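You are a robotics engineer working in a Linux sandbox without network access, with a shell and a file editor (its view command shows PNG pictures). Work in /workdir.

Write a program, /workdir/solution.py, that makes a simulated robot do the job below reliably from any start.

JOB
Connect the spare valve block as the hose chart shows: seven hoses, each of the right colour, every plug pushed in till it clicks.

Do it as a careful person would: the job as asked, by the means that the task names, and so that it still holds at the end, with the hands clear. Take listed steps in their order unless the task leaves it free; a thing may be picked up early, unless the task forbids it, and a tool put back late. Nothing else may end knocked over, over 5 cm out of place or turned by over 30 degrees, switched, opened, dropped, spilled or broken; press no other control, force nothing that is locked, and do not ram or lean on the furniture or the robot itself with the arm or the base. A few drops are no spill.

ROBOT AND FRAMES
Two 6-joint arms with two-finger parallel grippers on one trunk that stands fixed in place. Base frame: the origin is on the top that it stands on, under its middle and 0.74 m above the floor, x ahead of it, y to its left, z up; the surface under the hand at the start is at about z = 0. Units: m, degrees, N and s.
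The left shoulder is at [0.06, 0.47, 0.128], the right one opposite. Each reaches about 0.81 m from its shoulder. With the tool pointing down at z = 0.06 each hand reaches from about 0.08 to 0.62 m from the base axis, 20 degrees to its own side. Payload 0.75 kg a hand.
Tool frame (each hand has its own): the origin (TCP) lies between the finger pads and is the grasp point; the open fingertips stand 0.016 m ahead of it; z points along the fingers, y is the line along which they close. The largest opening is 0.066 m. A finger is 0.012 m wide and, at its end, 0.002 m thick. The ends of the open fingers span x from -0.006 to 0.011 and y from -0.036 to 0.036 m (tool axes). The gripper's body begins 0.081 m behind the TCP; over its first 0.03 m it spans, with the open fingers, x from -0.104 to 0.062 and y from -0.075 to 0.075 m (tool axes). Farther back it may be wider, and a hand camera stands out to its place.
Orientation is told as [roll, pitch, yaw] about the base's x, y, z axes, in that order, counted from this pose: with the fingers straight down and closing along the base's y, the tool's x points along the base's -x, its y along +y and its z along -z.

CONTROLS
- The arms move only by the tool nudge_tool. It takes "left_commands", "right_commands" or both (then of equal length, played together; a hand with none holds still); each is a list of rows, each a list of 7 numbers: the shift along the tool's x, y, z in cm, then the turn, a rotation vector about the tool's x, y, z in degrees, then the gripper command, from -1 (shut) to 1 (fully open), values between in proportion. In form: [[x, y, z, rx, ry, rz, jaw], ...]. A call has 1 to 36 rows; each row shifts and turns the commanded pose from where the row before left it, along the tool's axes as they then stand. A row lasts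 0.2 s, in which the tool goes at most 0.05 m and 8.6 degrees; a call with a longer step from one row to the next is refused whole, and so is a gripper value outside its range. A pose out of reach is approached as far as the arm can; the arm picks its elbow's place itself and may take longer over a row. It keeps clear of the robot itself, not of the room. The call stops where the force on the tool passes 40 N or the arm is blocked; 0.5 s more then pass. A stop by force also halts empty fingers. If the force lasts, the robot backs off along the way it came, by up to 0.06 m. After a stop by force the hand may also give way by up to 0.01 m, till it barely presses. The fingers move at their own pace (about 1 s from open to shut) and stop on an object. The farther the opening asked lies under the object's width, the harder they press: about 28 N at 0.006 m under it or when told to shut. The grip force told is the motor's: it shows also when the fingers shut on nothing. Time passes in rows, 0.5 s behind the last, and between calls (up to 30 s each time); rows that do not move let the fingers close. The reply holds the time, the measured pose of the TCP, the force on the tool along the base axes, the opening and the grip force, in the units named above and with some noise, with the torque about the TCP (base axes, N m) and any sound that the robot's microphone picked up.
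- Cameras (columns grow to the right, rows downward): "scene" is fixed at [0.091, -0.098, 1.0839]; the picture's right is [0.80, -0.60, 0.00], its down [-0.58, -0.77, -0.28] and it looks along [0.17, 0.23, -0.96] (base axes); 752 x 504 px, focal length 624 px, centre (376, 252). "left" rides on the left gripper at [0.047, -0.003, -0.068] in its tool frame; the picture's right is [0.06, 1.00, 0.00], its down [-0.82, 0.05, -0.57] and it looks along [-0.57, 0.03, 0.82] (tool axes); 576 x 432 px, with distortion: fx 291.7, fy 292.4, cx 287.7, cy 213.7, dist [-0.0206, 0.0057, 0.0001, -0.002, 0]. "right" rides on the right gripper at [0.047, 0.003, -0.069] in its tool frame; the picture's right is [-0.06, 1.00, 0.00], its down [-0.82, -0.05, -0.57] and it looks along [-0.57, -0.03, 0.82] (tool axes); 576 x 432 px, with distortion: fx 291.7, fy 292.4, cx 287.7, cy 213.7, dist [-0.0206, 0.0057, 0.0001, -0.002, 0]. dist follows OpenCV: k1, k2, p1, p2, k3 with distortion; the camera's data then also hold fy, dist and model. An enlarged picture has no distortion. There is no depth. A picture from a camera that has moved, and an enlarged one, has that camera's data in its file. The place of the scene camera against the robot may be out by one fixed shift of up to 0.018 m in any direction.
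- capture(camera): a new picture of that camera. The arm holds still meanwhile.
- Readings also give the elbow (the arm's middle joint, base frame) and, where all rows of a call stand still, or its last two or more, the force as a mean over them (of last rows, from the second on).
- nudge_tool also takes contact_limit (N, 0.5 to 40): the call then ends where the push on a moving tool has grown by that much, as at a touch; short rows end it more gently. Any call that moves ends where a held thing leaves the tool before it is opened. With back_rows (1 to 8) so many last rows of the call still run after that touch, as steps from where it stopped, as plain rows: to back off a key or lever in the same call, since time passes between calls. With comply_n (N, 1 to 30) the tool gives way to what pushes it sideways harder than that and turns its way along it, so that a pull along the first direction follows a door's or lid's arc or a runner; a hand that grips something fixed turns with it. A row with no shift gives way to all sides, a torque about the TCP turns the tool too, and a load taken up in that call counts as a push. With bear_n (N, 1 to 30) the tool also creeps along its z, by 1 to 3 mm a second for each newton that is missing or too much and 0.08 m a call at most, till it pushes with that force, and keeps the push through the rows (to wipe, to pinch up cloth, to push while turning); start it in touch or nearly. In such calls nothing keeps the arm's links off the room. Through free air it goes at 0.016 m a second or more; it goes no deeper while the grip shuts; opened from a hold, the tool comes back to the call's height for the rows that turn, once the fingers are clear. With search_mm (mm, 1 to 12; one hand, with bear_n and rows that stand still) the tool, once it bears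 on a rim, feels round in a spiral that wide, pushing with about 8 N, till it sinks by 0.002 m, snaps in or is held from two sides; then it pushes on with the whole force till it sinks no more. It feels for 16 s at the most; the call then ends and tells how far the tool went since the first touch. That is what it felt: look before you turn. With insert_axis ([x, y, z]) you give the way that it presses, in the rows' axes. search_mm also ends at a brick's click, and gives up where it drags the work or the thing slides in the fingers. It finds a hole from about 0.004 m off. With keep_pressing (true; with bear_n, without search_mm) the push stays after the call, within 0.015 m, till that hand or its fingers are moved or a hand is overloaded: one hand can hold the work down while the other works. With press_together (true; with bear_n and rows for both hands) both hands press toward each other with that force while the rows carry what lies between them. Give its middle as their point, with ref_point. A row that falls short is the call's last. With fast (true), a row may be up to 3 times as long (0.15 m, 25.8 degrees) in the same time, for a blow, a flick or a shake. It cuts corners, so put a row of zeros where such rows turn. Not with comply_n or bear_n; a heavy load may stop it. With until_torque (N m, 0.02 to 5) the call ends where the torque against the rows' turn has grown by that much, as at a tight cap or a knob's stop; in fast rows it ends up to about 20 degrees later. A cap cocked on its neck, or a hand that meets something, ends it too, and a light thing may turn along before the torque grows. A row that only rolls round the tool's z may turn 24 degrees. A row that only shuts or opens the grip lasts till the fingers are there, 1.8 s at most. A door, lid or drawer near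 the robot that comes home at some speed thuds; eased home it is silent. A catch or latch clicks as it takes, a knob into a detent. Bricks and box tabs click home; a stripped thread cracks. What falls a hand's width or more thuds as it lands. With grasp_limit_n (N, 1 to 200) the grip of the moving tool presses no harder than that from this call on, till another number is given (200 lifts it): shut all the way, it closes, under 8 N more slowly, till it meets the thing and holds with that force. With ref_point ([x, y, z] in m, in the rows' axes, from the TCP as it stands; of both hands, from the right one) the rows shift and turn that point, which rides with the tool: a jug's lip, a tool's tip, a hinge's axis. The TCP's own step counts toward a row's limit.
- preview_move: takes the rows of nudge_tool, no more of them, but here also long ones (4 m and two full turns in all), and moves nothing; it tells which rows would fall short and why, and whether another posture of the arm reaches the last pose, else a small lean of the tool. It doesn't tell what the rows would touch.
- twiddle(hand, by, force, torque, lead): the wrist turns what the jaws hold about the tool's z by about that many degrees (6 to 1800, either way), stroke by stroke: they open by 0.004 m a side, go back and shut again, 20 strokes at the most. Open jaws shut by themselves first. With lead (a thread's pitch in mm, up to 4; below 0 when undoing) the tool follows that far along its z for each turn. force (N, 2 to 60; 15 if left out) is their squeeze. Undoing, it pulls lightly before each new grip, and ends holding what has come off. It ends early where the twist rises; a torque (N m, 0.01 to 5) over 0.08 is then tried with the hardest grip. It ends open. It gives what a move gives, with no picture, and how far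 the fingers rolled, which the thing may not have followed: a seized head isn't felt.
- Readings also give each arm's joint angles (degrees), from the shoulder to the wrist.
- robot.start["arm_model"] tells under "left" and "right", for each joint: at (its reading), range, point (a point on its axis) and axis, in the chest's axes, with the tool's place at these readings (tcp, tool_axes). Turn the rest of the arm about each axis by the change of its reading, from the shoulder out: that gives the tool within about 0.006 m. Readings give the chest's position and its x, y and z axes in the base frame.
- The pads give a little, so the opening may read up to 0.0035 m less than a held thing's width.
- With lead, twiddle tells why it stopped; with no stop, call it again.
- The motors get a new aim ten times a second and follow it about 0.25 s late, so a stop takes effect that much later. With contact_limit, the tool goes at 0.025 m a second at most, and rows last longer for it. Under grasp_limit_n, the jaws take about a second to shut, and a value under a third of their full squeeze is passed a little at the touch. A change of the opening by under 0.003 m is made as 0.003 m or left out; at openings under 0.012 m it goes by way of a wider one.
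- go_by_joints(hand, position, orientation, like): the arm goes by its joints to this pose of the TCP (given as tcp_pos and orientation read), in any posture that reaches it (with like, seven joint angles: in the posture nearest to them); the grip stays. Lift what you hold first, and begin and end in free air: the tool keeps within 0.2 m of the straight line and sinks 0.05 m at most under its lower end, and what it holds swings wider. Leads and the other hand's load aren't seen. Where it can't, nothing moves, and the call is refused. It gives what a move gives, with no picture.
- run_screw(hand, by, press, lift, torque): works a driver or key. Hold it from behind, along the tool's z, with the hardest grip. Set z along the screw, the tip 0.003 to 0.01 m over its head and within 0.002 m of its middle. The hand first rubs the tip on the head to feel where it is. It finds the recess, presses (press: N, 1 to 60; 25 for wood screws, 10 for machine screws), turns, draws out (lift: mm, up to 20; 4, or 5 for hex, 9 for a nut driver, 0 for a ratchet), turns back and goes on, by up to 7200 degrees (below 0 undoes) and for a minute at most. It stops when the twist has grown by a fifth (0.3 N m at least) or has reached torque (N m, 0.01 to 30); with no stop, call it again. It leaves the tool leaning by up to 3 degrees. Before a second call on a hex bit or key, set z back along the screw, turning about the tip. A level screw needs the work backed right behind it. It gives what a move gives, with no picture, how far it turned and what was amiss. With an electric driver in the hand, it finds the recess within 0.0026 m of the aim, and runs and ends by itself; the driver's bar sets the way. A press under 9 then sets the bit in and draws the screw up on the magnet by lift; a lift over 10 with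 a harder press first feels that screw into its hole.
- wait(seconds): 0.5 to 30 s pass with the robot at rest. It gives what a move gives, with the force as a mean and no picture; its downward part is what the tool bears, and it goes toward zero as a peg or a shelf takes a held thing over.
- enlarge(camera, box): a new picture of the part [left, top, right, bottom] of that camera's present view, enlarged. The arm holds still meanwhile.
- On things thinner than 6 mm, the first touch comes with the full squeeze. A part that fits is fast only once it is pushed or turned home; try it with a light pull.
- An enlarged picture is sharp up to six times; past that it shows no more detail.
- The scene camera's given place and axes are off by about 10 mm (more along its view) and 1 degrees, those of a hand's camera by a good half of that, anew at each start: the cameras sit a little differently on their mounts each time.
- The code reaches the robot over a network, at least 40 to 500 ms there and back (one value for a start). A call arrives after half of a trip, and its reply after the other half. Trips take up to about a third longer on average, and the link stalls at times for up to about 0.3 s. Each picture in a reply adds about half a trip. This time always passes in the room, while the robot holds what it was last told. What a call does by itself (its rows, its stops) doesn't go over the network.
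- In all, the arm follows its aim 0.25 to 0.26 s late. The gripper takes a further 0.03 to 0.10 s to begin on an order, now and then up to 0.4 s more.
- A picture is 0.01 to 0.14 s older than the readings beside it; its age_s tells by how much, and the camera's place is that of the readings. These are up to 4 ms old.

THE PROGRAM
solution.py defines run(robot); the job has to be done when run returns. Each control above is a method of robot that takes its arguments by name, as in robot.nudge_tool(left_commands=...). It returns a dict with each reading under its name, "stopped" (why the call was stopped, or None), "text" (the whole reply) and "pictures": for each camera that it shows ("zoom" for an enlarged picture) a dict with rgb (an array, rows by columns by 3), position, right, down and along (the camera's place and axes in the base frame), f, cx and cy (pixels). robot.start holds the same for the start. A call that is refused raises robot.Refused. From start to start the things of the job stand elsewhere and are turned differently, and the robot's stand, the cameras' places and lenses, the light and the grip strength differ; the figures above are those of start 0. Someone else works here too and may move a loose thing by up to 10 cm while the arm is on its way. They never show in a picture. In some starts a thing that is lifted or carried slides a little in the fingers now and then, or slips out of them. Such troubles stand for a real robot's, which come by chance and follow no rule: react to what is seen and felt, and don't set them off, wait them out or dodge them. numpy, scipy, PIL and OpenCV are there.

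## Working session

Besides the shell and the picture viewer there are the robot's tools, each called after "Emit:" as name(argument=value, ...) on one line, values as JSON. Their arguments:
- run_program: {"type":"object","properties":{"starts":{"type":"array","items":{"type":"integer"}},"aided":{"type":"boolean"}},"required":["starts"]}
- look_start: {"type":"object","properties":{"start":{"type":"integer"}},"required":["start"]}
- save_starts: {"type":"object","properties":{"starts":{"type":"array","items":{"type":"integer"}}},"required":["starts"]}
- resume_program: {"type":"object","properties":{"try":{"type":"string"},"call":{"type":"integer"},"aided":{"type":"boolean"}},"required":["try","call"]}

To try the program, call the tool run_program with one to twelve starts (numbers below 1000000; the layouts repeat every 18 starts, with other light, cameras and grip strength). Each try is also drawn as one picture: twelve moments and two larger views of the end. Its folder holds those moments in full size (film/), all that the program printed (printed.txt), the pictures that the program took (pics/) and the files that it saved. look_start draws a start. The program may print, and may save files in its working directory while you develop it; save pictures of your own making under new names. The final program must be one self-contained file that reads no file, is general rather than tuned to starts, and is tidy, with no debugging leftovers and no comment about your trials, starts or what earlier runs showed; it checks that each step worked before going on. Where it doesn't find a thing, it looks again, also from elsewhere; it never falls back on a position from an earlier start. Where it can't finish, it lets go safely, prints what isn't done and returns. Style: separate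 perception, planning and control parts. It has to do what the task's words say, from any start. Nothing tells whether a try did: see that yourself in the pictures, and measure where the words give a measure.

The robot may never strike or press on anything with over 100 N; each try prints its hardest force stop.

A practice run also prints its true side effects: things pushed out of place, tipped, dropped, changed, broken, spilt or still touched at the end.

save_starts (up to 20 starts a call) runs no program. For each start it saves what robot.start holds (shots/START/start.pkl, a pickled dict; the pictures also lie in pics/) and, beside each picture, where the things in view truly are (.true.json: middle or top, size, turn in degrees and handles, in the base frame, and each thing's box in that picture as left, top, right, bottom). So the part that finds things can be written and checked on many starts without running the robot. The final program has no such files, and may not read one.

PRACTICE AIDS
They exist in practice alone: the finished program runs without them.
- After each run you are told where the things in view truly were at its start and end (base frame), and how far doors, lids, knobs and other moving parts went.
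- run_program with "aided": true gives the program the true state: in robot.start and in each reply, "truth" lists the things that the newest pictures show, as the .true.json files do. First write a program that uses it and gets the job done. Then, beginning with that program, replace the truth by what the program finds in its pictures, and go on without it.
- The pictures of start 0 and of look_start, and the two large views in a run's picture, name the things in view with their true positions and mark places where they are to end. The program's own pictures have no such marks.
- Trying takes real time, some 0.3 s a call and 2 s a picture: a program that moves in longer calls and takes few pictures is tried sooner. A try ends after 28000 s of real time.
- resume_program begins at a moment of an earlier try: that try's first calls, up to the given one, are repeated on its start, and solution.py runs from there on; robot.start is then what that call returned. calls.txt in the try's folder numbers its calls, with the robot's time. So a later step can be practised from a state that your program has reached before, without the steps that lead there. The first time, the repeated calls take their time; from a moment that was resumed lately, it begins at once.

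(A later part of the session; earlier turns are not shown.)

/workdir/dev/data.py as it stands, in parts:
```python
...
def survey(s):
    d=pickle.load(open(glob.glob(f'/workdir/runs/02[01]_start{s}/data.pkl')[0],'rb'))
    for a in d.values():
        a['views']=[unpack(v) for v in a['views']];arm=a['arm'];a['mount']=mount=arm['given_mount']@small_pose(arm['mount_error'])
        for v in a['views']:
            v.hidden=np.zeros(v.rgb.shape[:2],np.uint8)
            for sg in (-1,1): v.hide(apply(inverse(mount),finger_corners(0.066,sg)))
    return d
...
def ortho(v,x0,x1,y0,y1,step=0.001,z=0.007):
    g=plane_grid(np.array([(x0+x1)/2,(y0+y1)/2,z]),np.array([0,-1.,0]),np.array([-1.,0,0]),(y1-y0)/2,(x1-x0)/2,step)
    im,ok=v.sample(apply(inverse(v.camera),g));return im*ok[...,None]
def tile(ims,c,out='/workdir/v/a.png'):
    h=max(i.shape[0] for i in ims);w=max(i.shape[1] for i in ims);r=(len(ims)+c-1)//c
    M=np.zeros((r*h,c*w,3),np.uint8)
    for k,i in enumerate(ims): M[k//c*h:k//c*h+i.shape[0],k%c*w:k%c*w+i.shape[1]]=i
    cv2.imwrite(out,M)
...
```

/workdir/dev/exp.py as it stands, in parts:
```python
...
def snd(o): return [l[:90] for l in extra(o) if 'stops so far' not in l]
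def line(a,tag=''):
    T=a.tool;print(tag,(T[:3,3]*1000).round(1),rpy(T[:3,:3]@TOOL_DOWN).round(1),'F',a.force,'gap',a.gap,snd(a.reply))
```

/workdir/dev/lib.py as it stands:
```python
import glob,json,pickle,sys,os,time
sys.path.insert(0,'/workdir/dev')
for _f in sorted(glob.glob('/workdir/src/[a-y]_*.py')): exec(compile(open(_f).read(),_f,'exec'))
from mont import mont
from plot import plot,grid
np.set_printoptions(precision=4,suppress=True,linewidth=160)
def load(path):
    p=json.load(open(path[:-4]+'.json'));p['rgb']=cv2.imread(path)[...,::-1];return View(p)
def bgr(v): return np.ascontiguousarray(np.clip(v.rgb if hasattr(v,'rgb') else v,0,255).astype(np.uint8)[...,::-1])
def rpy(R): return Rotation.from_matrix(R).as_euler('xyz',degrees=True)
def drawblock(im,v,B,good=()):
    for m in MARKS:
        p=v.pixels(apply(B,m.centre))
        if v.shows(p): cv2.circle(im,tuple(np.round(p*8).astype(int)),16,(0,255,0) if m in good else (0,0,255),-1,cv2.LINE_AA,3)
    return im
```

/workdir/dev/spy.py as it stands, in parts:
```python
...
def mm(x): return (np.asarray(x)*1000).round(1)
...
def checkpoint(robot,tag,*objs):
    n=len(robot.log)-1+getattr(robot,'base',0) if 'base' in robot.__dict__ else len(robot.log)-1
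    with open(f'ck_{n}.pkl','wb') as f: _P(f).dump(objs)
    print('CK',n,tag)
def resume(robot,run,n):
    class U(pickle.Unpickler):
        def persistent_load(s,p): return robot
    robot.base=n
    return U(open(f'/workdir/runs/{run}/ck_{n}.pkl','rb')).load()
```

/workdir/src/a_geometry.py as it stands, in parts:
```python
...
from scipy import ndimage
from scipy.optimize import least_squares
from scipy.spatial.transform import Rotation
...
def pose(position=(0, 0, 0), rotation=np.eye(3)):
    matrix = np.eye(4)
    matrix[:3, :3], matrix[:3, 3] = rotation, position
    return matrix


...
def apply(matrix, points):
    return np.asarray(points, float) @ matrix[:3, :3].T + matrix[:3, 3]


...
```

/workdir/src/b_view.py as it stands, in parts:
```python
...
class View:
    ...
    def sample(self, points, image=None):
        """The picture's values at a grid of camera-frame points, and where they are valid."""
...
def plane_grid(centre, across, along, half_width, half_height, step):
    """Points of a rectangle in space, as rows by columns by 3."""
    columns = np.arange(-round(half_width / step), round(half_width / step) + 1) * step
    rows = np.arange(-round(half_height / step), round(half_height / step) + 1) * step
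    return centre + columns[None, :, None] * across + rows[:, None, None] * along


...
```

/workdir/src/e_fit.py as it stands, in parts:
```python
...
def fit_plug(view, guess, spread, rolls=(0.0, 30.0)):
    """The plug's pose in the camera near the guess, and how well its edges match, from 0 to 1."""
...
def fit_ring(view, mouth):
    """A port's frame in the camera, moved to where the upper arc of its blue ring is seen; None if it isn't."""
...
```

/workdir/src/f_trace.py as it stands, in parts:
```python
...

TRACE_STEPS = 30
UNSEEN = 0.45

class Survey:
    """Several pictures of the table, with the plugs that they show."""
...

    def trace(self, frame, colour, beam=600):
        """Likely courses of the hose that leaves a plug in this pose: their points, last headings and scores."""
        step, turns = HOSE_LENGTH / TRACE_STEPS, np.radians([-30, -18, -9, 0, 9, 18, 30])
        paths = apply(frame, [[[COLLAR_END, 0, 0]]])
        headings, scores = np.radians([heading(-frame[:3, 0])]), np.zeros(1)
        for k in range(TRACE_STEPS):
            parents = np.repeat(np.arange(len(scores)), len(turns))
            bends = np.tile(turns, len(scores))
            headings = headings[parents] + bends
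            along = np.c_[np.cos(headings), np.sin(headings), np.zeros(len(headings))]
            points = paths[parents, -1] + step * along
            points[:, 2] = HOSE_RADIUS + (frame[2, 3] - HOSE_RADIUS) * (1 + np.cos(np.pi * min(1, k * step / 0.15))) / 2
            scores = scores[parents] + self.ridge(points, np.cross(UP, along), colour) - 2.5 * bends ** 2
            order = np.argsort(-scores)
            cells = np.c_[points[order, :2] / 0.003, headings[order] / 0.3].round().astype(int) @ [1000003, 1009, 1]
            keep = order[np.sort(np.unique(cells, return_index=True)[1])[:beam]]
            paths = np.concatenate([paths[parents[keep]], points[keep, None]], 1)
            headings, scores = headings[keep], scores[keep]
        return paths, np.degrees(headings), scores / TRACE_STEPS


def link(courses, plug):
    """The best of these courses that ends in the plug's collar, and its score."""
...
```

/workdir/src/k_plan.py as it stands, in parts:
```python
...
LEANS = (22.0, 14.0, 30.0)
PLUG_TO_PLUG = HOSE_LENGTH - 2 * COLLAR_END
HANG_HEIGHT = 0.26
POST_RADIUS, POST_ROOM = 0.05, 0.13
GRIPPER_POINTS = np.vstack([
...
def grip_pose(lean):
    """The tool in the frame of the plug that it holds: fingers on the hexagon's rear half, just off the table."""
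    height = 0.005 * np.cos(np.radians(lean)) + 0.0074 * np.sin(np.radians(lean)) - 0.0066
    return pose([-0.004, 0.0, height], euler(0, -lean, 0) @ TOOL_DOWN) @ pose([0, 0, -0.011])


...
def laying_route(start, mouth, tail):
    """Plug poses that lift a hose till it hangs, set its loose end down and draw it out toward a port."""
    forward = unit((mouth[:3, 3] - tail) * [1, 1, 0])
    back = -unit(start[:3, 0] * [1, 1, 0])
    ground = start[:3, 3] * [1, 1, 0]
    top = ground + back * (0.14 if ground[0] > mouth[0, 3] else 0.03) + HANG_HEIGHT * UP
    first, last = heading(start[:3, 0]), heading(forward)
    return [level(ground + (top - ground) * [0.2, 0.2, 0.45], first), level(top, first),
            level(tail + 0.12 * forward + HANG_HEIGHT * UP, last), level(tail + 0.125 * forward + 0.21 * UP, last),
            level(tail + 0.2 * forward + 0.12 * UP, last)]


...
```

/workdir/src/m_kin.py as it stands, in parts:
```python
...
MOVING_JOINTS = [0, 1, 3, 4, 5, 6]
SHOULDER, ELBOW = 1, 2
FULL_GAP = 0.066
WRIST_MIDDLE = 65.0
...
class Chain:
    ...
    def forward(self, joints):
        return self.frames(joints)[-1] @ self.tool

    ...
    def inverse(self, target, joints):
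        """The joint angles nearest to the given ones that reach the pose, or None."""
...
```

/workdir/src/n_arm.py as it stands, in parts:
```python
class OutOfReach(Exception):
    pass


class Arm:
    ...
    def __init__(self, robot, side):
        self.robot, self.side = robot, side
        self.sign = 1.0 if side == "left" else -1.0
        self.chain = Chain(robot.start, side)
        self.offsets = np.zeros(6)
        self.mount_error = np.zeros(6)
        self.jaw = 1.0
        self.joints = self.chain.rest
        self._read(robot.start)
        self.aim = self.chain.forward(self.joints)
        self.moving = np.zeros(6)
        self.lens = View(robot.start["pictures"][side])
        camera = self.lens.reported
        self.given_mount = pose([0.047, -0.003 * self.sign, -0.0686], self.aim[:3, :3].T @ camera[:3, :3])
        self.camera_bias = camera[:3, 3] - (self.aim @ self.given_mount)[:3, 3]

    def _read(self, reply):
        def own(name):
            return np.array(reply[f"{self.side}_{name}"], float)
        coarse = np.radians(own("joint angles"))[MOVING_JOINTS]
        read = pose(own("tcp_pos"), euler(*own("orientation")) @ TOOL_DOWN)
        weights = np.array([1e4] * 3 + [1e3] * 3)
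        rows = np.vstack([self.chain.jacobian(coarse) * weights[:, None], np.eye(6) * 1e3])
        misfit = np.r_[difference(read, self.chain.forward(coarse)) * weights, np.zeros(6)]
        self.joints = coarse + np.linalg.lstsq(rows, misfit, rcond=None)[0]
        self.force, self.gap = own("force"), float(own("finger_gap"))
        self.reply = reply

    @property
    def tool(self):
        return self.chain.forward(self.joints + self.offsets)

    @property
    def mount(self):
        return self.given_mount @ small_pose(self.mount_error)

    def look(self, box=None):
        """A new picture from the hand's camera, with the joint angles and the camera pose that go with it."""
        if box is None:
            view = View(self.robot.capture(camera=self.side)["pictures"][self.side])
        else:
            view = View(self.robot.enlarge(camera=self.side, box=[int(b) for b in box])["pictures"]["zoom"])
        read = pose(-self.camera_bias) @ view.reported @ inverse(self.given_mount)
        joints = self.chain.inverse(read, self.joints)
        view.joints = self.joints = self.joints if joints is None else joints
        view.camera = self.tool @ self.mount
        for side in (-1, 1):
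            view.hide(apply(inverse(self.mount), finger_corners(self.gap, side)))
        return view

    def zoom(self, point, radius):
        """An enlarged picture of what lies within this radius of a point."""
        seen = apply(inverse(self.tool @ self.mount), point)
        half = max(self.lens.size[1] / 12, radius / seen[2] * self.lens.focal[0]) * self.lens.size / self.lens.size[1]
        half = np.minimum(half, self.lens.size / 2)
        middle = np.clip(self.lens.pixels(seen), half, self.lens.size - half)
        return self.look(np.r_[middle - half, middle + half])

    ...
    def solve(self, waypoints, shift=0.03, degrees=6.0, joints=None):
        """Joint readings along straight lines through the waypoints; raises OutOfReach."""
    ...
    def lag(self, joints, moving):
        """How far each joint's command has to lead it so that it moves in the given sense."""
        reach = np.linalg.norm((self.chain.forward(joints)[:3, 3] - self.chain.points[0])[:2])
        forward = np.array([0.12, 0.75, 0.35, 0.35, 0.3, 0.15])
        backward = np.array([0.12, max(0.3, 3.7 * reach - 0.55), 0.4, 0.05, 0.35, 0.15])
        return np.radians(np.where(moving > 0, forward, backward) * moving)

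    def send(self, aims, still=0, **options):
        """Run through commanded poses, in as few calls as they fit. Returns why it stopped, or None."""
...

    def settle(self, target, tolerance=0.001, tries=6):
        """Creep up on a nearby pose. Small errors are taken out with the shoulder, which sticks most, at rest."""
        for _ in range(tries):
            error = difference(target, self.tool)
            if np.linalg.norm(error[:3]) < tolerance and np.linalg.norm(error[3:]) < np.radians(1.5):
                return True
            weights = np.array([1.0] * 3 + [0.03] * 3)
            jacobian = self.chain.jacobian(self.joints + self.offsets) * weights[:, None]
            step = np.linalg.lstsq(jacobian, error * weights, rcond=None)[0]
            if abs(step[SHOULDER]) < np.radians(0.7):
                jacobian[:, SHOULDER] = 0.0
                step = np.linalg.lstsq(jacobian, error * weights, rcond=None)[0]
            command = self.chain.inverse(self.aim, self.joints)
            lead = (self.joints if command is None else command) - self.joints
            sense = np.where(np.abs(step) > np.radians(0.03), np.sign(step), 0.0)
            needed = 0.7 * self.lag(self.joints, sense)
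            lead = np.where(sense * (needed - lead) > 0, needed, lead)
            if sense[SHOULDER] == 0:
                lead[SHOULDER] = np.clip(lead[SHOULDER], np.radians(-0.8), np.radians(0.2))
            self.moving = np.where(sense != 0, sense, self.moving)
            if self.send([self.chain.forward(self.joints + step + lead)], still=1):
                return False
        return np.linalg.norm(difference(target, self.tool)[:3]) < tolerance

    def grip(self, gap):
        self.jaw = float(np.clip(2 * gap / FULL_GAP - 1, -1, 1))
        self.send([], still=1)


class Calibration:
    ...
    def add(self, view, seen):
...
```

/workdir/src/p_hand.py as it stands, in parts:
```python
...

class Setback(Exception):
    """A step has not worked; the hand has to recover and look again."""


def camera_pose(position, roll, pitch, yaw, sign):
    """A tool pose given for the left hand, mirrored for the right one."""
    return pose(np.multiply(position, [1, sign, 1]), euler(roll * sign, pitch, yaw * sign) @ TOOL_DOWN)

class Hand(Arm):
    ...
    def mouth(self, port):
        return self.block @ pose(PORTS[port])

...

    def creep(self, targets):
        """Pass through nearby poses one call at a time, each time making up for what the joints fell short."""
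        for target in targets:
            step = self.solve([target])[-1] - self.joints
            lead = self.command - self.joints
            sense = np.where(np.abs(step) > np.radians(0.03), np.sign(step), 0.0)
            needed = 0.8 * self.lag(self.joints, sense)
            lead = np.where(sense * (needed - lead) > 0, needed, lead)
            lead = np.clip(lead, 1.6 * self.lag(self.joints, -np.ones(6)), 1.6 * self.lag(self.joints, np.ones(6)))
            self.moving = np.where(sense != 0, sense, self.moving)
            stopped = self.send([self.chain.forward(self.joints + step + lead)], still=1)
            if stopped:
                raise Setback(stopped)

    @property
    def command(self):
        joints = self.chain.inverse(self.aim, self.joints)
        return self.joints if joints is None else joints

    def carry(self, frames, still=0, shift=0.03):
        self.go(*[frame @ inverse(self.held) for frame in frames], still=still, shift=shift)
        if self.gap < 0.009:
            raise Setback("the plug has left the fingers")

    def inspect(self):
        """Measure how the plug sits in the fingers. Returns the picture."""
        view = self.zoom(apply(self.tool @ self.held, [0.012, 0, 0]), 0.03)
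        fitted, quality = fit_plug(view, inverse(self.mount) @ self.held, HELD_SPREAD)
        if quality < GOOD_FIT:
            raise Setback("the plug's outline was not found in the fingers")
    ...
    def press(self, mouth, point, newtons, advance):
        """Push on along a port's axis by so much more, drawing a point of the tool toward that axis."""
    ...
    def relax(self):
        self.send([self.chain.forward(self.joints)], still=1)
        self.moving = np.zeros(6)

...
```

```bash
cd /workdir && for r in 013 014 015 016 018; do echo == $r; tail -22 runs/${r}_start14/printed.txt | cut -c1-170; done
```

```text
== 013
4 [362.2  86.5  49.2] [ -2.  -22.2   1.4] F [-9.  -7.5 -0.4] gap 0.0093 []
     ([0.394, 0.087, 0.035], 91.0, 88)
5 [362.1  86.5  49.4] [ -2.2 -22.1   1.8] F [-16.3   3.   -6. ] gap 0.0093 []
     ([0.394, 0.087, 0.035], 91.0, 88)
6 [362.2  86.7  49.6] [ -2.2 -22.1   1.9] F [-15.3  -4.6  -2.3] gap 0.0093 []
     ([0.394, 0.087, 0.035], 91.0, 88)
7 [362.4  86.7  49.9] [ -2.2 -22.2   1.8] F [-18.3  -2.4  -3.7] gap 0.0093 []
     ([0.394, 0.087, 0.035], 91.0, 87)
8 [362.6  86.7  50. ] [ -2.4 -22.1   2.2] F [-21.3  -1.6  -2.3] gap 0.0093 []
     ([0.394, 0.087, 0.035], 91.0, 87)
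9 [362.8  86.7  50.3] [ -2.4 -22.2   2.1] F [-24.7   2.5  -4.3] gap 0.0093 []
     ([0.394, 0.087, 0.035], 91.0, 87)
10 [363.1  86.9  50.4] [ -2.3 -22.1   2. ] F [-31.4   8.   -5.3] gap 0.0093 []
     ([0.394, 0.087, 0.035], 91.0, 87)
11 [363.3  86.8  50.7] [ -2.4 -22.1   2.2] F [-30.8   4.2  -5.3] gap 0.0093 []
     ([0.394, 0.087, 0.035], 90.0, 87)
12 [363.4  86.8  51.3] [ -2.4 -22.1   2.3] F [-31.1   1.2  -3.2] gap 0.0096 []
     ([0.394, 0.087, 0.035], 90.0, 87)
13 [363.5  86.6  51.6] [ -2.4 -22.2   2.2] F [-33.5   0.6  -4.5] gap 0.0096 []
     ([0.394, 0.087, 0.035], 91.0, 86)
14 [363.   86.3  51.6] [ -2.4 -21.9   2.4] F [-0.1 -3.  -0.3] gap 0.0093 ['stopped in row 2 (left hand): the force on the tool passed its limit at 40 N (the readings']
     ([0.395, 0.087, 0.035], 91.0, 86)
== 014
3 [377.5  88.3  44.9] [ -1.3 -22.    1. ] F [11.3 -5.3  3.3] gap 0.0144 []
     ([0.394, 0.087, 0.035], 91.0, 88)
4 [377.4  88.3  44.8] [ -1.2 -22.    0.9] F [13.2 -3.7  1.6] gap 0.0144 []
     ([0.394, 0.087, 0.035], 91.0, 88)
5 [377.2  88.2  44.7] [ -1.3 -22.    1.1] F [14.5 -2.6  1.2] gap 0.0144 []
     ([0.394, 0.087, 0.034], 91.0, 89)
6 [358.1  78.7  41. ] [ -1.5 -20.5  -0.2] F [ 2.1 -0.7  2.1] gap 0.0144 []
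     ([0.375, 0.077, 0.031], 91.0, 93)
7 [355.4  77.7  40. ] [ -1.3 -20.4  -0.5] F [ 3.  -4.8  3.1] gap 0.0144 []
     ([0.372, 0.076, 0.03], 90.0, 93)
8 [351.2  75.7  38.8] [ -1.4 -19.9  -0.8] F [ 1.4 -2.5  2.2] gap 0.0144 []
     ([0.367, 0.074, 0.029], 90.0, 92)
9 [347.8  74.1  38.3] [ -1.5 -19.8  -0.7] F [ 1.8 -0.9  1.4] gap 0.0144 []
     ([0.364, 0.073, 0.028], 90.0, 92)
10 [345.5  73.8  37.2] [ -1.3 -19.7  -1. ] F [ 4.3 -5.6  3.1] gap 0.0144 []
     ([0.362, 0.072, 0.028], 90.0, 92)
11 [342.8  72.4  36.7] [ -1.3 -19.3  -1.3] F [-0.9  3.4  0.5] gap 0.0144 []
     ([0.359, 0.071, 0.027], 89.0, 92)
12 [339.1  70.3  36.5] [ -1.4 -19.2  -1.5] F [ 2.7 -2.   2.4] gap 0.0144 []
     ([0.355, 0.068, 0.026], 89.0, 92)
13 [336.   69.6  34.8] [ -1.4 -18.9  -1.8] F [ 3.4 -4.1  2.2] gap 0.0144 []
     ([0.352, 0.068, 0.025], 89.0, 91)
== 015
  out 21.0 [378.7  88.2  43.8] F [-5.46, -5.09, 4.92] ([0.395, 0.086, 0.034], 92.0, 90) []
  out 19.5 [378.7  87.9  43.7] F [-3.46, -7.16, 4.46] ([0.395, 0.086, 0.034], 92.0, 91) []
  out 18.0 [378.6  87.9  43.5] F [-1.28, -9.1, 5.33] ([0.395, 0.086, 0.034], 92.0, 91) []
  out 16.5 [378.7  88.   43.4] F [0.39, -10.32, 5.5] ([0.395, 0.086, 0.034], 92.0, 91) []
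  out 15.0 [378.7  88.   43.3] F [1.2, -9.74, 4.37] ([0.395, 0.087, 0.034], 92.0, 91) []
  out 13.5 [378.6  88.   43.3] F [-1.7, -0.65, -0.9] ([0.395, 0.087, 0.034], 92.0, 91) []
  out 12.0 [378.6  88.   43.3] F [2.08, -4.36, -0.17] ([0.395, 0.087, 0.034], 92.0, 91) []
  out 10.5 [378.4  88.2  43.1] F [3.58, -9.73, 2.67] ([0.395, 0.087, 0.033], 91.0, 92) []
  out 9.0 [378.4  88.3  43.1] F [6.15, -12.29, 2.4] ([0.395, 0.087, 0.033], 91.0, 92) []
  out 7.5 [378.4  88.3  43. ] F [9.34, -13.49, 2.61] ([0.395, 0.087, 0.033], 91.0, 92) []
  out 6.0 [378.3  88.3  42.9] F [9.84, -12.79, 2.36] ([0.395, 0.087, 0.033], 91.0, 92) []
  out 4.5 [378.3  88.3  43. ] F [11.28, -14.13, 1.66] ([0.395, 0.087, 0.033], 91.0, 92) []
  out 3.0 [378.3  88.3  42.8] F [13.81, -15.6, 1.19] ([0.395, 0.087, 0.033], 91.0, 92) []
  out 1.5 [378.2  88.4  42.8] F [14.98, -14.94, -0.3] ([0.395, 0.087, 0.033], 91.0, 92) []
  out 0.0 [378.1  88.5  42.8] F [15.35, -13.1, -1.76] ([0.395, 0.087, 0.033], 90.0, 92) []
  out -1.5 [378.   88.7  42.9] F [16.82, -13.33, -1.3] ([0.395, 0.087, 0.033], 90.0, 92) []
  out -3.0 [378.2  88.9  42.9] F [17.89, -13.9, -1.58] ([0.395, 0.087, 0.033], 90.0, 92) []
  out -4.5 [378.1  89.   42.9] F [19.07, -13.57, -2.24] ([0.395, 0.087, 0.033], 90.0, 92) []
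  out -6.0 [378.1  88.9  42.8] F [23.51, -19.2, -1.48] ([0.395, 0.087, 0.033], 89.0, 92) []
  out -7.5 [378.   89.   42.8] F [23.53, -18.51, -1.26] ([0.395, 0.087, 0.033], 89.0, 92) []
  out -9.0 [377.9  89.   42.8] F [25.89, -20.25, -1.5] ([0.395, 0.087, 0.033], 89.0, 92) []
  out -10.5 [359.9  84.4  37.2] F [13.55, -12.12, -2.45] ([0.377, 0.083, 0.029], 94.0, 96) []
== 016
[20.  0. 10.] [378.   89.1  45.8] [ -1.1 -21.7   1.5] F [-18.35, 6.46, -9.16] ([0.394, 0.087, 0.035], 90.0, 87) []
[20. -7.  7.] [378.   88.5  45.8] [ -1.3 -21.8   1.8] F [-18.95, 13.8, -8.45] ([0.394, 0.087, 0.035], 91.0, 87) []
[ 20. -10.   0.] [378.1  88.3  45.8] [ -1.3 -21.8   1.7] F [-13.9, 5.36, -0.36] ([0.394, 0.087, 0.035], 91.0, 87) []
[20. -7. -7.] [378.1  88.2  45.6] [ -1.3 -21.8   1.7] F [-18.0, 11.88, 1.97] ([0.394, 0.087, 0.035], 91.0, 87) []
[ 20.  -0. -10.] [378.6  88.6  45. ] [ -1.3 -21.8   1.7] F [-11.67, -3.4, 8.33] ([0.394, 0.087, 0.034], 91.0, 89) []
[20.  7. -7.] [378.5  89.1  44.2] [ -0.9 -21.7   0.8] F [-14.81, -3.63, 3.72] ([0.394, 0.087, 0.034], 90.0, 90) []
[26.  5.  0.] [378.7  89.3  44.3] [ -0.9 -21.7   0.9] F [-20.24, -0.67, -1.75] ([0.395, 0.087, 0.034], 90.0, 90) []
[26.  4.  4.] [378.9  89.1  44.7] [ -1.  -21.7   1.2] F [-23.24, 5.46, -4.94] ([0.395, 0.087, 0.034], 90.0, 89) []
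[26.  0.  5.] [379.3  88.8  45.1] [ -1.2 -21.7   1.4] F [-20.87, 3.88, -5.4] ([0.395, 0.087, 0.035], 91.0, 89) []
[26. -4.  4.] [379.5  88.7  45.2] [ -1.2 -21.7   1.6] F [-20.94, 8.33, -6.77] ([0.395, 0.087, 0.035], 91.0, 88) []
[26. -5.  0.] [379.5  88.6  45.2] [ -1.3 -21.7   1.7] F [-18.95, 5.11, -2.58] ([0.395, 0.087, 0.035], 91.0, 88) []
[26. -4. -4.] [379.5  88.6  45.2] [ -1.3 -21.7   1.8] F [-17.25, 2.56, 1.31] ([0.395, 0.087, 0.035], 91.0, 88) []
[26. -0. -5.] [379.5  88.6  45.1] [ -1.3 -21.7   1.8] F [-19.24, 3.89, 2.26] ([0.395, 0.087, 0.035], 91.0, 88) []
[26.  4. -4.] [379.6  88.8  45. ] [ -1.2 -21.7   1.5] F [-14.95, -7.65, 3.77] ([0.395, 0.087, 0.035], 91.0, 88) []
[26. 10.  0.] [379.8  89.2  44.9] [ -1.1 -21.7   1.2] F [-19.64, -5.29, 0.23] ([0.395, 0.087, 0.034], 90.0, 89) []
[26.  7.  7.] [380.   89.3  45.2] [ -1.1 -21.8   1.4] F [-18.65, -2.8, -5.43] ([0.395, 0.087, 0.035], 90.0, 88) []
[26.  0. 10.] [380.1  89.2  45.7] [ -1.  -21.8   1.4] F [-21.81, 7.87, -12.52] ([0.395, 0.087, 0.035], 90.0, 87) []
[26. -7.  7.] [380.4  88.9  46. ] [ -1.1 -21.9   1.5] F [-17.61, 6.3, -8.97] ([0.395, 0.087, 0.035], 91.0, 87) []
[ 26. -10.   0.] [380.5  88.6  45.9] [ -1.3 -21.9   1.8] F [-15.03, 1.83, 0.01] ([0.395, 0.087, 0.035], 91.0, 87) []
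[26. -7. -7.] [380.5  88.6  45.7] [ -1.3 -21.9   1.7] F [-15.14, 1.28, 3.78] ([0.395, 0.087, 0.035], 91.0, 87) []
[ 26.  -0. -10.] [380.6  88.8  45.5] [ -1.3 -21.8   1.7] F [-14.13, -3.03, 5.74] ([0.395, 0.087, 0.035], 91.0, 88) []
[26.  7. -7.] [380.5  89.3  45.2] [ -1.  -21.8   1.2] F [-14.14, -10.58, 6.45] ([0.395, 0.087, 0.035], 90.0, 88) []
== 018
above [127.5  78.9  96.8] [  -0.2  -21.6 -174.3] F [-4.8 12.2 -3.1] 0.0336 ([0.119, 0.075, 0.007], 96.0, 90) [24.9  3.3 86.7] []
at [126.8  76.   17.7] [   0.5  -22.1 -173.8] F [ 3.6 -5.4  2. ] 0.0336 ([0.119, 0.075, 0.007], 96.0, 90) [-3.2 -0.  12.9] []
held [126.6  77.5  16.9] [   0.3  -22.1 -173.6] F [ 2.9 -3.7  3.9] 0.0144 ([0.119, 0.076, 0.007], 96.0, 90) [-3.4  0.6 12.1] []
-165 [141.9  75.5  69.2] [  -0.5  -21.4 -165.3] F [-2.7  0.3 -8.6] 0.0144 ([0.135, 0.073, 0.059], 104.0, 89) [-3.1  0.8 12.1] []
-130 [174.2  28.5  99.5] [   0.2  -21.4 -130.2] F [ 0.3 -0.4 -6.4] 0.0144 ([0.17, 0.02, 0.089], 140.0, 89) [-4.7  2.2 13.1] []
-90 [229.4 -10.3 119.4] [  0.4 -21.9 -90.4] F [-4.3 10.7  0.5] 0.0144 ([0.232, -0.022, 0.109], 179.0, 90) [-7.   2.5 14. ] []
-45 [303.5 -11.5 118.7] [  0.4 -21.9 -45.3] F [-7.3 15.3 -4.1] 0.0144 ([0.314, -0.02, 0.109], -136.0, 90) [-8.9  1.4 14.1] []
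-15 [360.8   3.7 118.7] [  0.6 -22.1 -15.4] F [-9.3 18.3 -3.9] 0.0144 ([0.374, -0.001, 0.109], -106.0, 90) [-9.3 -1.2 14.3] []
C [394.6  21.3 106.7] [  0.6 -21.9  -0. ] F [-11.1  18.2  -3. ] 0.0144 ([0.408, 0.02, 0.097], -90.0, 90) [-8.8 -1.5 14. ] []
```

```bash
cd /workdir && head -24 runs/015_start14/printed.txt | cut -c1-150; echo; head -30 runs/012_start14/printed.txt | cut -c1-150; echo; tail -16 runs/011_start14/printed.txt | cut -c1-150
```

```text
 [366.5  88.8  43.3] [ -0.8 -22.1   0.5] F [-7.4  8.5  0.1] gap 0.0144 []
in 1.5 [368.1  89.4  43.5] F [-6.57, 9.15, 0.19] ([0.385, 0.088, 0.033], 90.0, 90) []
in 3.0 [370.   88.7  45. ] F [-7.03, 10.31, -0.26] ([0.387, 0.087, 0.035], 90.0, 90) []
in 4.5 [370.3  88.7  45.1] F [-8.19, 10.87, -0.15] ([0.387, 0.087, 0.035], 90.0, 90) []
in 6.0 [370.4  88.8  45. ] F [-9.61, 11.83, -1.63] ([0.387, 0.087, 0.035], 89.0, 90) []
in 7.5 [371.   89.   45.2] F [-9.05, 10.81, -1.11] ([0.388, 0.087, 0.035], 90.0, 88) []
in 9.0 [371.7  88.9  45. ] F [-10.98, 12.89, -1.27] ([0.389, 0.087, 0.035], 90.0, 88) []
in 10.5 [372.   88.9  45. ] F [-11.82, 13.17, -2.22] ([0.389, 0.087, 0.035], 90.0, 88) []
in 12.0 [372.5  88.6  45.1] F [-13.56, 14.75, -1.74] ([0.389, 0.087, 0.035], 90.0, 88) []
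  out 10.5 [372.6  88.5  45.2] F [-12.69, 14.42, -1.75] ([0.389, 0.087, 0.035], 90.0, 88) []
  out 9.0 [372.7  88.3  45.2] F [-5.76, 4.53, 1.08] ([0.39, 0.087, 0.035], 91.0, 88) []
  out 7.5 [372.6  88.2  45. ] F [-4.97, 5.12, 0.57] ([0.39, 0.087, 0.035], 91.0, 88) []
  out 6.0 [372.6  88.2  45.1] F [-1.93, 1.23, 1.38] ([0.39, 0.087, 0.035], 91.0, 88) []
  out 4.5 [372.7  88.3  43.7] F [3.16, -6.9, 3.78] ([0.39, 0.087, 0.034], 91.0, 90) []
  out 3.0 [372.7  88.3  43.7] F [-0.47, 2.62, -0.41] ([0.39, 0.087, 0.034], 91.0, 90) []
  out 1.5 [372.7  88.3  43.7] F [0.55, 3.26, -0.9] ([0.39, 0.087, 0.034], 91.0, 90) []
  out 0.0 [372.7  88.2  43.7] F [4.58, -0.94, -0.7] ([0.39, 0.087, 0.034], 91.0, 90) []
  out -1.5 [372.4  88.3  43.6] F [5.74, -3.98, 0.09] ([0.389, 0.087, 0.034], 91.0, 90) []
  out -3.0 [372.3  88.3  43.6] F [7.27, -5.33, 1.81] ([0.389, 0.087, 0.034], 91.0, 91) []
  out -4.5 [366.4  85.5  42. ] F [5.73, -7.27, 0.71] ([0.383, 0.084, 0.033], 91.0, 91) []
in -3.0 [366.2  85.5  41.8] F [1.26, -2.72, -0.6] ([0.383, 0.084, 0.032], 91.0, 91) []
in -1.5 [366.3  85.8  41.8] F [1.16, -3.05, -0.32] ([0.383, 0.084, 0.032], 91.0, 91) []
in 0.0 [367.9  87.5  42.1] F [-1.31, 1.38, -1.43] ([0.385, 0.086, 0.032], 90.0, 91) []
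in 1.5 [369.   88.3  42.1] F [-2.86, 3.0, -1.63] ([0.386, 0.087, 0.032], 90.0, 91) []

 [366.7  89.3  43.3] [ -0.7 -22.2   0.5] F [-7.4  8.6  0.2] gap 0.0144 []
0 [369.   89.   44.6] [ -0.9 -22.4   0.5] F [-6.7 11.2 -0.3] gap 0.0144 []
1 [369.8  88.   45. ] [ -1.1 -22.2   0.7] F [-9.4 14.1 -0.8] gap 0.0144 []
2 [371.6  88.6  44.3] [ -1.  -22.1   0.8] F [-10.   14.4  -0.1] gap 0.0144 []
3 [372.   88.5  44.3] [ -1.  -22.    0.7] F [-12.3  13.8   0. ] gap 0.0144 []
0 [372.7  88.6  44.3] [ -1.  -21.8   0.6] F [-15.5  16.1  -0.8] gap 0.0144 []
     ([0.39, 0.087, 0.034], 90.0, 89) [-0.5   0.4  -0.6  -0.67 -0.34 -0.07] [ 6.5 -5.6  2.3]
1 [373.1  88.6  44.3] [ -1.  -21.8   0.7] F [-14.   10.6  -0.5] gap 0.0144 []
     ([0.39, 0.087, 0.034], 90.0, 89) [-0.8   0.33 -0.63 -0.96 -0.43 -0.1 ] [ 9.4 -4.2  3.3]
2 [375.4  88.9  44.6] [ -1.1 -21.9   0.7] F [-15.   11.   -2.6] gap 0.0144 []
     ([0.392, 0.087, 0.034], 90.0, 89) [-0.89  0.18 -0.48 -1.22 -0.45  0.12] [10.4 -2.9  4.2]
3 [375.9  88.9  44.7] [ -1.1 -22.    0.8] F [-13.4   4.5   0.8] gap 0.0144 []
     ([0.393, 0.087, 0.034], 90.0, 89) [-1.21  0.12 -0.55 -1.4  -0.48  0.  ] [13.2 -1.4  5.2]
4 [376.2  89.1  44.8] [ -1.  -22.    0.5] F [-17.   10.   -1.5] gap 0.0144 []
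     ([0.393, 0.087, 0.034], 90.0, 89) [-1.49  0.1  -0.65 -1.7  -0.51  0.32] [16.1 -0.1  6.2]
5 [376.7  89.   44.9] [ -1.2 -22.1   0.9] F [-15.3   2.3   1.7] gap 0.0144 []
     ([0.394, 0.087, 0.034], 90.0, 89) [-1.8   0.07 -0.75 -1.88 -0.45 -0.09] [18.9  1.6  7.3]
6 [377.2  89.   44.6] [ -1.1 -22.1   0.7] F [-22.   11.4  -3.1] gap 0.0144 []
     ([0.394, 0.087, 0.034], 90.0, 89) [-2.08 -0.03 -0.79 -2.17 -0.46  0.13] [21.5  3.2  8.7]
7 [377.6  89.2  45.2] [ -1.  -22.1   0.7] F [-22.4   7.8  -0.2] gap 0.0144 []
     ([0.394, 0.087, 0.035], 90.0, 88) [-2.39 -0.04 -0.81 -2.4  -0.64  0.14] [24.4  4.6  9.2]
8 [377.8  89.2  45.3] [ -1.1 -22.1   0.8] F [-27.1  10.2  -2.6] gap 0.0144 []
     ([0.394, 0.087, 0.035], 90.0, 88) [-2.7  -0.07 -0.9  -2.71 -0.66  0.11] [27.4  6.3 10.3]
9 [378.6  88.9  45.4] [ -1.1 -22.3   0.7] F [-26.6   7.3  -1. ] gap 0.0144 []
     ([0.394, 0.087, 0.035], 90.0, 88) [-3.01 -0.18 -0.89 -2.82 -0.67  0.12] [29.8  8.2 11.3]
10 [379.4  89.3  45.6] [ -1.1 -22.3   0.8] F [-28.7   9.5  -2.2] gap 0.0144 []
     ([0.394, 0.087, 0.035], 90.0, 88) [-3.22 -0.19 -0.99 -3.12 -0.67  0.14] [32.1  9.4 12.3]
11 [381.4  89.4  46.3] [ -1.2 -22.6   0.9] F [-25.5   1.7  -0.6] gap 0.0144 []
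     ([0.394, 0.087, 0.035], 90.0, 88) [-3.43 -0.24 -0.98 -3.13 -0.59  0.03] [33.4 11.1 12.7]
12 [382.6  89.5  46.5] [ -1.3 -22.7   0.7] F [-31.1   6.7  -3.5] gap 0.0144 []

8 [376.4  87.8  43.4] [ -1.1 -21.2   1. ] F [-21.4  20.8   2.4] gap 0.0147 []
     ([0.393, 0.086, 0.034], 92.0, 91)
9 [376.6  87.7  43.2] [ -1. -21.   1.] F [-23.7  22.7   3.9] gap 0.0147 []
     ([0.393, 0.086, 0.034], 92.0, 92)
10 [376.9  87.6  42.7] [ -0.9 -20.8   1.1] F [-25.5  24.8   4.5] gap 0.0147 []
     ([0.393, 0.086, 0.033], 93.0, 93)
11 [377.1  87.6  42.5] [ -0.8 -20.7   1. ] F [-26.2  24.7   4.7] gap 0.0147 []
     ([0.393, 0.086, 0.033], 93.0, 93)
12 [378.5  87.6  41.8] [ -0.8 -20.5   1.1] F [-28.   25.5   4.6] gap 0.0147 []
     ([0.393, 0.086, 0.033], 93.0, 94)
13 [379.7  87.9  41.2] [ -0.7 -20.3   1. ] F [-29.3  26.4   4.5] gap 0.0147 []
     ([0.393, 0.086, 0.033], 92.0, 94)
14 [379.9  88.   41.1] [ -0.8 -20.1   1.2] F [-6.5  7.1  0.2] gap 0.0144 []
     ([0.393, 0.086, 0.033], 92.0, 94)
15 [379.9  88.1  41.2] [ -0.8 -20.    1.1] F [-10.   11.5  -0.2] gap 0.0144 []
     ([0.393, 0.086, 0.033], 91.0, 94)
```

```bash
cd /workdir && cat > solution.py <<'EOF'
import sys;sys.path.insert(0,'/workdir/dev')
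from spy import *
def st(H,m,pt,tag=''):
    print(tag,H.reply['time_s'],mm(apply(inverse(m)@H.tool,pt)),(H.force@m[:3,:3]).round(0),round(H.gap*1000,1),[s[:60] for s in snd(H.reply)])
def seen(H,m,depth):
    g=m@pose([depth-STEM_TIP,0,0]);v=H.zoom(apply(g,[0.01,0,0]),0.035)
    P,q=fit_plug(v,inverse(v.camera)@g,np.r_[0.004,0.0015,0.0015,np.radians([15,4,4])]);r=fit_ring(v,inverse(v.camera)@m)
    if r is not None:
        e=inverse(r)@P;print('  tip',mm(apply(e,[STEM_TIP,0,0])),'collar',mm(apply(e,[COLLAR_END,0,0])))
@spied
def run(robot):
    H,m,depth=resume(robot,'025_start3',52)
    tip=apply(H.held,[STEM_TIP,0,0])
    ax=(H.aim[:3,:3].T@m[:3,0]).tolist()
    H._read(robot.nudge_tool(left_commands=[[0,0,0,0,0,0,-1]]*10,bear_n=12,search_mm=2,insert_axis=ax));H.aim=H.chain.forward(H.joints)
    st(H,m,tip);depth=apply(inverse(m)@H.tool,tip)[0]
    H.grip(0.03);seen(H,m,depth)
    lean=18
    behind = m @ pose([depth - STEM_TIP - 0.021, 0, -0.003]) @ grip_pose(lean)
    H.go(pose(-0.004 * m[:3, 0]) @ behind, still=1, shift=0.01)
    H.creep([pose(-0.002 * m[:3, 0]) @ behind, behind])
    seen(H,m,depth)
    checkpoint(robot,'behind',H,m,depth)
    H.grip(HOSE_GAP)
    point = apply(inverse(grip_pose(lean)), [0, 0, 0.003])
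    for step in range(12):
        sn,stp=H.press(m, point, 3.0, 0.001 if step < 5 else 0.0)
        if sn or stp or np.linalg.norm(H.force)>27: break
    if not sn: H.press(m,point,22.,0.003);print(H.reply['text'].split('\n')[-3:])
    H.relax();H.grip(0.03);seen(H,m,0.012)
EOF
```

```text
(no output)
```

Emit:
resume_program(try="025_start3", call=52)

```text
start 3: the program ran to its end; ended at 93 s after 17 calls; force stops 1, the hardest at 40 N; side effects: none; picture: runs/027_start3/film.png
truly, at the start (base frame, m): blue air hose middle [0.432, 0.31, 0.004]; hose plug middle [0.292, 0.294, 0.007], turned -84.0 degrees; hose plug middle [0.572, 0.325, 0.007], turned -84.0 degrees; blue air hose middle [0.321, 0.257, 0.007]; hose plug middle [0.188, 0.302, 0.007], turned -106.0 degrees; hose plug middle [0.45, 0.2, 0.008], turned -118.0 degrees; blue air hose middle [0.449, 0.248, 0.004]; hose plug middle [0.31, 0.224, 0.007], turned -79.0 degrees; hose plug middle [0.589, 0.266, 0.007], turned -84.0 degrees; blue air hose middle [0.395, 0.155, 0.004]; hose plug middle [0.254, 0.149, 0.007], turned -87.0 degrees; hose plug middle [0.536, 0.162, 0.007], turned -87.0 degrees; black air hose middle [0.371, -0.182, 0.004]; hose plug middle [0.23, -0.187, 0.007], turned -88.0 degrees; hose plug middle [0.512, -0.179, 0.007], turned -88.0 degrees; black air hose middle [0.407, -0.234, 0.004]
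truly, at the end (base frame, m): blue air hose middle [0.432, 0.31, 0.004]; hose plug middle [0.292, 0.294, 0.007], turned -84.0 degrees; hose plug middle [0.572, 0.325, 0.007], turned -84.0 degrees; blue air hose middle [0.321, 0.257, 0.007]; hose plug middle [0.188, 0.302, 0.007], turned -106.0 degrees; hose plug middle [0.45, 0.2, 0.008], turned -118.0 degrees; blue air hose middle [0.449, 0.248, 0.004]; hose plug middle [0.31, 0.224, 0.007], turned -79.0 degrees; blue air hose middle [0.261, 0.037, 0.016]; hose plug middle [0.399, 0.019, 0.034], turned 90.0 degrees; hose plug middle [0.125, 0.071, 0.007], turned 73.0 degrees; black air hose middle [0.371, -0.182, 0.004]; hose plug middle [0.23, -0.187, 0.007], turned -88.0 degrees; hose plug middle [0.512, -0.179, 0.007], turned -88.0 degrees; black air hose middle [0.407, -0.234, 0.004]; hose plug middle [0.266, -0.244, 0.007], turned -86.0 degrees
 77.3 [ 8.1 -0.3  1.6] [-0.  0. -1.] 14.4 ['the left tool went since the first touch: [0.0059, -0.0005, ', 'stopped in row 10 (left hand): it sank and bears again, or i']
  tip [ 7.7  0.1 -0.9] collar [-33.7  -0.7  -1.4]
   creep err [ 0.7 -1.4  1.3] [-0.4 -0.3 -0.1] F [-4.1  8.1  3.6]
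  tip [ 7.7  0.1 -0.6] collar [-33.7  -0.7  -1.3]
CK 59 behind
   press [-34.3  -0.6   0.4] [-0. -6.  5.] 9.0  
   press [-33.5   0.4  -0.6] [-9.  7.  1.] 9.2  
   press [-33.4   0.6  -0.9] [-11.   7.   2.] 9.2  
   press [-33.3   0.6  -0.8] [-20.  16.  -0.] 9.2  
   press [-32.3   0.3   0.3] [-23.  19.  -1.] 9.2  
   press [-27.    0.3   0.9] [ 4. -9.  2.] 9.2 SNAP STOP
['heard: snap', 'stops so far: 1, the hardest at 40 N', 'stopped in row 2 (left hand): the force on the tool passed its limit at 40 N (the readings are from after the stop); the commanded pose is now the measured one']
  tip [14.5  0.1 -0.8] collar [-26.8   0.1   0.1]
```

```bash
cd /workdir && python - <<'EOF'
import re
p='src/n_arm.py';s=open(p).read()
s=s.replace('''        self.jaw = 1.0
        self.joints''','''        self.jaw, self.clicks = 1.0, 0
        self.joints''')
s=s.replace('''        self.reply = reply
''','''        self.clicks += any(word in str(reply.get("heard", "")) for word in ("snap", "click"))
        self.reply = reply
''')
a=s.index('    def settle(');b=s.index('    def grip(')
s=s[:a]+'''    def creep(self, targets):
        """Pass through nearby poses one call at a time, each time making up for what the joints fell short."""
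        for target in targets:
            step = self.solve([target])[-1] - self.joints
            lead = self.command - self.joints
            sense = np.where(np.abs(step) > np.radians(0.03), np.sign(step), 0.0)
            needed = 0.8 * self.lag(self.joints, sense)
            lead = np.where(sense * (needed - lead) > 0, needed, lead)
            lead = np.clip(lead, 1.6 * self.lag(self.joints, -np.ones(6)), 1.6 * self.lag(self.joints, np.ones(6)))
            self.moving = np.where(sense != 0, sense, self.moving)
            stopped = self.send([self.chain.forward(self.joints + step + lead)], still=1)
            if stopped:
                raise Setback(stopped)

    def press(self, line, point, newtons, advance):
        """Push along a frame's x by so much more, drawing a point of the tool toward that line."""
        tool = self.tool
        jacobian = self.chain.jacobian(self.joints + self.offsets)
        jacobian[:3] += np.cross(jacobian[3:].T, tool[:3, :3] @ point).T
        error = -apply(inverse(line) @ tool, point)
        force = line[:3, :3] @ np.r_[newtons, np.clip(error[1:] * 1000, -2, 2)]
        step = jacobian[:3].T @ force / JOINT_STIFFNESS + np.linalg.solve(jacobian, np.r_[line[:3, 0] * advance, 0, 0, 0])
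        return self.send([self.chain.forward(self.command + step)], still=1)

    def relax(self):
        self.send([self.chain.forward(self.joints)], still=1)
        self.moving = np.zeros(6)

'''+s[b:]
s=s.replace('''    def look(self, box''','''    @property
    def command(self):
        joints = self.chain.inverse(self.aim, self.joints)
        return self.joints if joints is None else joints

    def look(self, box''')
s=s.replace('''class OutOfReach(Exception):
    pass
''','''class Setback(Exception):
    """A step has not worked; the hand has to recover and look again."""


class OutOfReach(Setback):
    """A pose that the arm cannot take."""
''')
open(p,'w').write(s)
p='src/m_kin.py';s=open(p).read()
s=s.replace('SHOULDER, ELBOW = 1, 2\n','ELBOW = 2\nJOINT_STIFFNESS = np.array([200.0, 250.0, 300.0, 100.0, 250.0, 10.0])\n')
open(p,'w').write(s)

p='src/f_trace.py';s=open(p).read()
s=s.replace('''    def trace(self, frame''','''    def crowding(self, plug):
        """How much lies beside a plug where the fingers have to go, from 0 to 1."""
        grid = plane_grid(np.array([-0.004, 0.0, -0.003]), *np.eye(3)[:2], 0.008, 0.018, 0.002)
        points = apply(plug.frame, grid[abs(grid[:, 0, 1]) > 0.013])
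        amounts = [1.0]
        for view in self.views:
            values, seen = view.sample(apply(inverse(view.camera), points), view.materials)
            if seen.all():
                amounts.append(np.minimum(1.0, values[..., :3].max(-1) + 0.5 * values[..., 3]).mean(1).max())
        return float(min(amounts))

    def trace(self, frame''')
s+='''def seated_frame(block, port):
    return block @ pose(PORTS[port] - [HEX_HALF, 0, 0])


def sort_plugs(survey, roots, last_seen):
    """Tell the loose ends of the hoses in the ports `roots` (port: colour) from the ends of free hoses.

    Returns the loose ends by port, and the free ends, each with the course of its hose.
    """
    plugs = [plug for plug in survey.plugs if plug.score > 0.6]
    courses = [survey.trace(plug.frame, plug.colour) for plug in plugs]
    pairs = []
    for port, colour in roots.items():
        from_port = survey.trace(seated_frame(survey.block, port), colour)
        for i, plug in enumerate(plugs):
            if plug.colour == colour:
                known = np.exp(-(np.linalg.norm(plug.centre - last_seen[port]) / 0.025) ** 2)
                pairs.append((link(from_port, plug)[1] + 0.3 * known + plug.score - 0.8, port, i))
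    for i, j in itertools.combinations(range(len(plugs)), 2):
        if plugs[i].colour == plugs[j].colour:
            both = (link(courses[i], plugs[j])[1] + link(courses[j], plugs[i])[1]) / 2
            pairs.append((both + min(plugs[i].score, plugs[j].score) - 0.8, i, j))
    partners = {}
    for _, a, b in best_matching([pair for pair in pairs if pair[0] > 0.4]):
        partners[a], partners[b] = b, a
    tails, free = {port: plugs[partners[port]] for port in roots if port in partners}, []
    for i, plug in enumerate(plugs):
        if i in partners:
            if partners[i] not in roots:
                free.append((plug, link(courses[i], plugs[partners[i]])[0]))
            continue
        tied = any(colour == plug.colour and port not in tails and np.linalg.norm(
            plug.centre - seated_frame(survey.block, port)[:3, 3]) < PLUG_TO_PLUG + 0.02 for port, colour in roots.items())
        if plug.score > 0.72 and courses[i][2].max() > 0.55 and not tied:
            free.append((plug, courses[i][0][np.argmax(courses[i][2])]))
    return tails, free


def best_matching(pairs):
    """Of (score, a, b), the set with the highest total in which nothing occurs twice."""
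    if not pairs:
        return []
    ends = list({end for pair in pairs for end in pair[1:]})
    uses = np.array([[end in pair[1:] for pair in pairs] for end in ends], float)
    chosen = milp([-pair[0] for pair in pairs], integrality=1, bounds=(0, 1), constraints=(uses, 0, 1)).x
    return [pair for pair, used in zip(pairs, chosen) if used > 0.5]


'''
s=s.replace('TRACE_STEPS = 30\n','PLUG_TO_PLUG = HOSE_LENGTH - 2 * COLLAR_END\nTRACE_STEPS = 30\n')
open(p,'w').write(s)
p='src/a_geometry.py';s=open(p).read()
s=s.replace('import least_squares','import least_squares, linear_sum_assignment, milp')
open(p,'w').write(s)
p='src/k_plan.py';s=open(p).read()
s=s.replace('PLUG_TO_PLUG = HOSE_LENGTH - 2 * COLLAR_END\n','')
s=s.replace("(0.14 if ground[0] > mouth[0, 3] else 0.03)","(0.14 if back[0] < 0 and ground[0] > mouth[0, 3] else 0.03)")
open(p,'w').write(s)
EOF
python -c "import scipy;print(scipy.__version__)"
cat > dev/t12.py <<'EOF'
from data import *
ims=[]
for s in map(int,sys.argv[1:]):
    d=survey(s);im=np.zeros((601,1101,3),np.float32)
    for side,a in d.items():
        blk=a['block'] if 'block' in a else a['cal'].block
        S=Survey(blk);n=a['n'] if 'n' in a else 4
        t=time.time()
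        for v in a['views'][:n]:
            S.add(v)
        t1=time.time();tails,free=sort_plugs(S,{},{});print(s,side,len(S.plugs),len(free),round(t1-t,1),round(time.time()-t1,1))
        for v in S.views[::-1]:
            o=ortho(v,0.05,0.65,-0.55,0.55);m=(o.sum(-1)>0)&(im.sum(-1)==0);im[m]=o[m]
        a['free']=[(p,c,S.crowding(p)) for p,c in free]
    im=bgr(im)
    px=lambda P:(int((0.55-P[1])*1000),int((0.65-P[0])*1000))
    for a in d.values():
        for p,c,cr in a['free']:
            cv2.polylines(im,[np.array([px(q) for q in c])],False,(0,255,0),1);cv2.putText(im,'%.2f/%.1f'%(p.score,cr),px(p.centre+[0,-0.01,0]),0,0.6,(255,0,255),2)
    cv2.putText(im,str(s),(10,40),0,1.2,(0,255,255),2)
    ims.append(cv2.resize(im,None,fx=.62,fy=.62,interpolation=cv2.INTER_AREA))
tile(ims,3)
EOF
cd dev && python - <<'EOF'
from data import *
d=survey(3)
for k,a in d.items(): print(k,a.keys(),len(a['views']),[v.camera[:3,3].round(2) for v in a['views']])
EOF
```

```text
1.16.1
left dict_keys(['views', 'n', 'block', 'values', 'sightings', 'log', 'arm', 'mount']) 10 [array([0.16, 0.13, 0.17]), array([0.2 , 0.17, 0.17]), array([0.22, 0.03, 0.23]), array([0.23, 0.02, 0.14]), array([ 0.2 , -0.02,  0.11]), array([0.31, 0.14, 0.28]), array([0.4 , 0.25, 0.27]), array([0.2 , 0.13, 0.27]), array([0.2 , 0.32, 0.27]), array([0.39, 0.27, 0.27])]
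right dict_keys(['views', 'n', 'block', 'values', 'sightings', 'log', 'arm', 'mount']) 8 [array([ 0.16, -0.13,  0.17]), array([ 0.22, -0.21,  0.17]), array([ 0.23, -0.07,  0.24]), array([ 0.23, -0.07,  0.14]), array([ 0.21, -0.02,  0.12]), array([ 0.19, -0.14,  0.29]), array([ 0.19, -0.32,  0.29]), array([ 0.38, -0.28,  0.28])]
```

```bash
cd /workdir/dev && sed -i "s/for v in a\['views'\]\[:n\]:/for v in a['views'][-3:]:/" t12.py && python t12.py 0 1 2 3 4 5 6 7 8
```

```text
0 left 8 8 0.5 0.6
0 right 8 6 0.4 0.6
1 left 9 8 0.4 0.5
1 right 8 6 0.4 0.4
2 left 9 8 0.3 0.6
2 right 8 6 0.4 0.4
3 left 8 8 0.4 0.5
3 right 9 6 0.5 0.5
4 left 10 8 0.4 0.5
4 right 6 5 0.4 0.4
5 left 6 6 0.4 0.4
5 right 12 5 0.5 0.4
6 left 13 8 0.4 0.8
6 right 8 5 0.4 0.5
7 left 10 8 0.4 0.7
7 right 8 6 0.4 0.5
8 left 9 8 0.4 0.7
8 right 15 6 0.5 0.7
```

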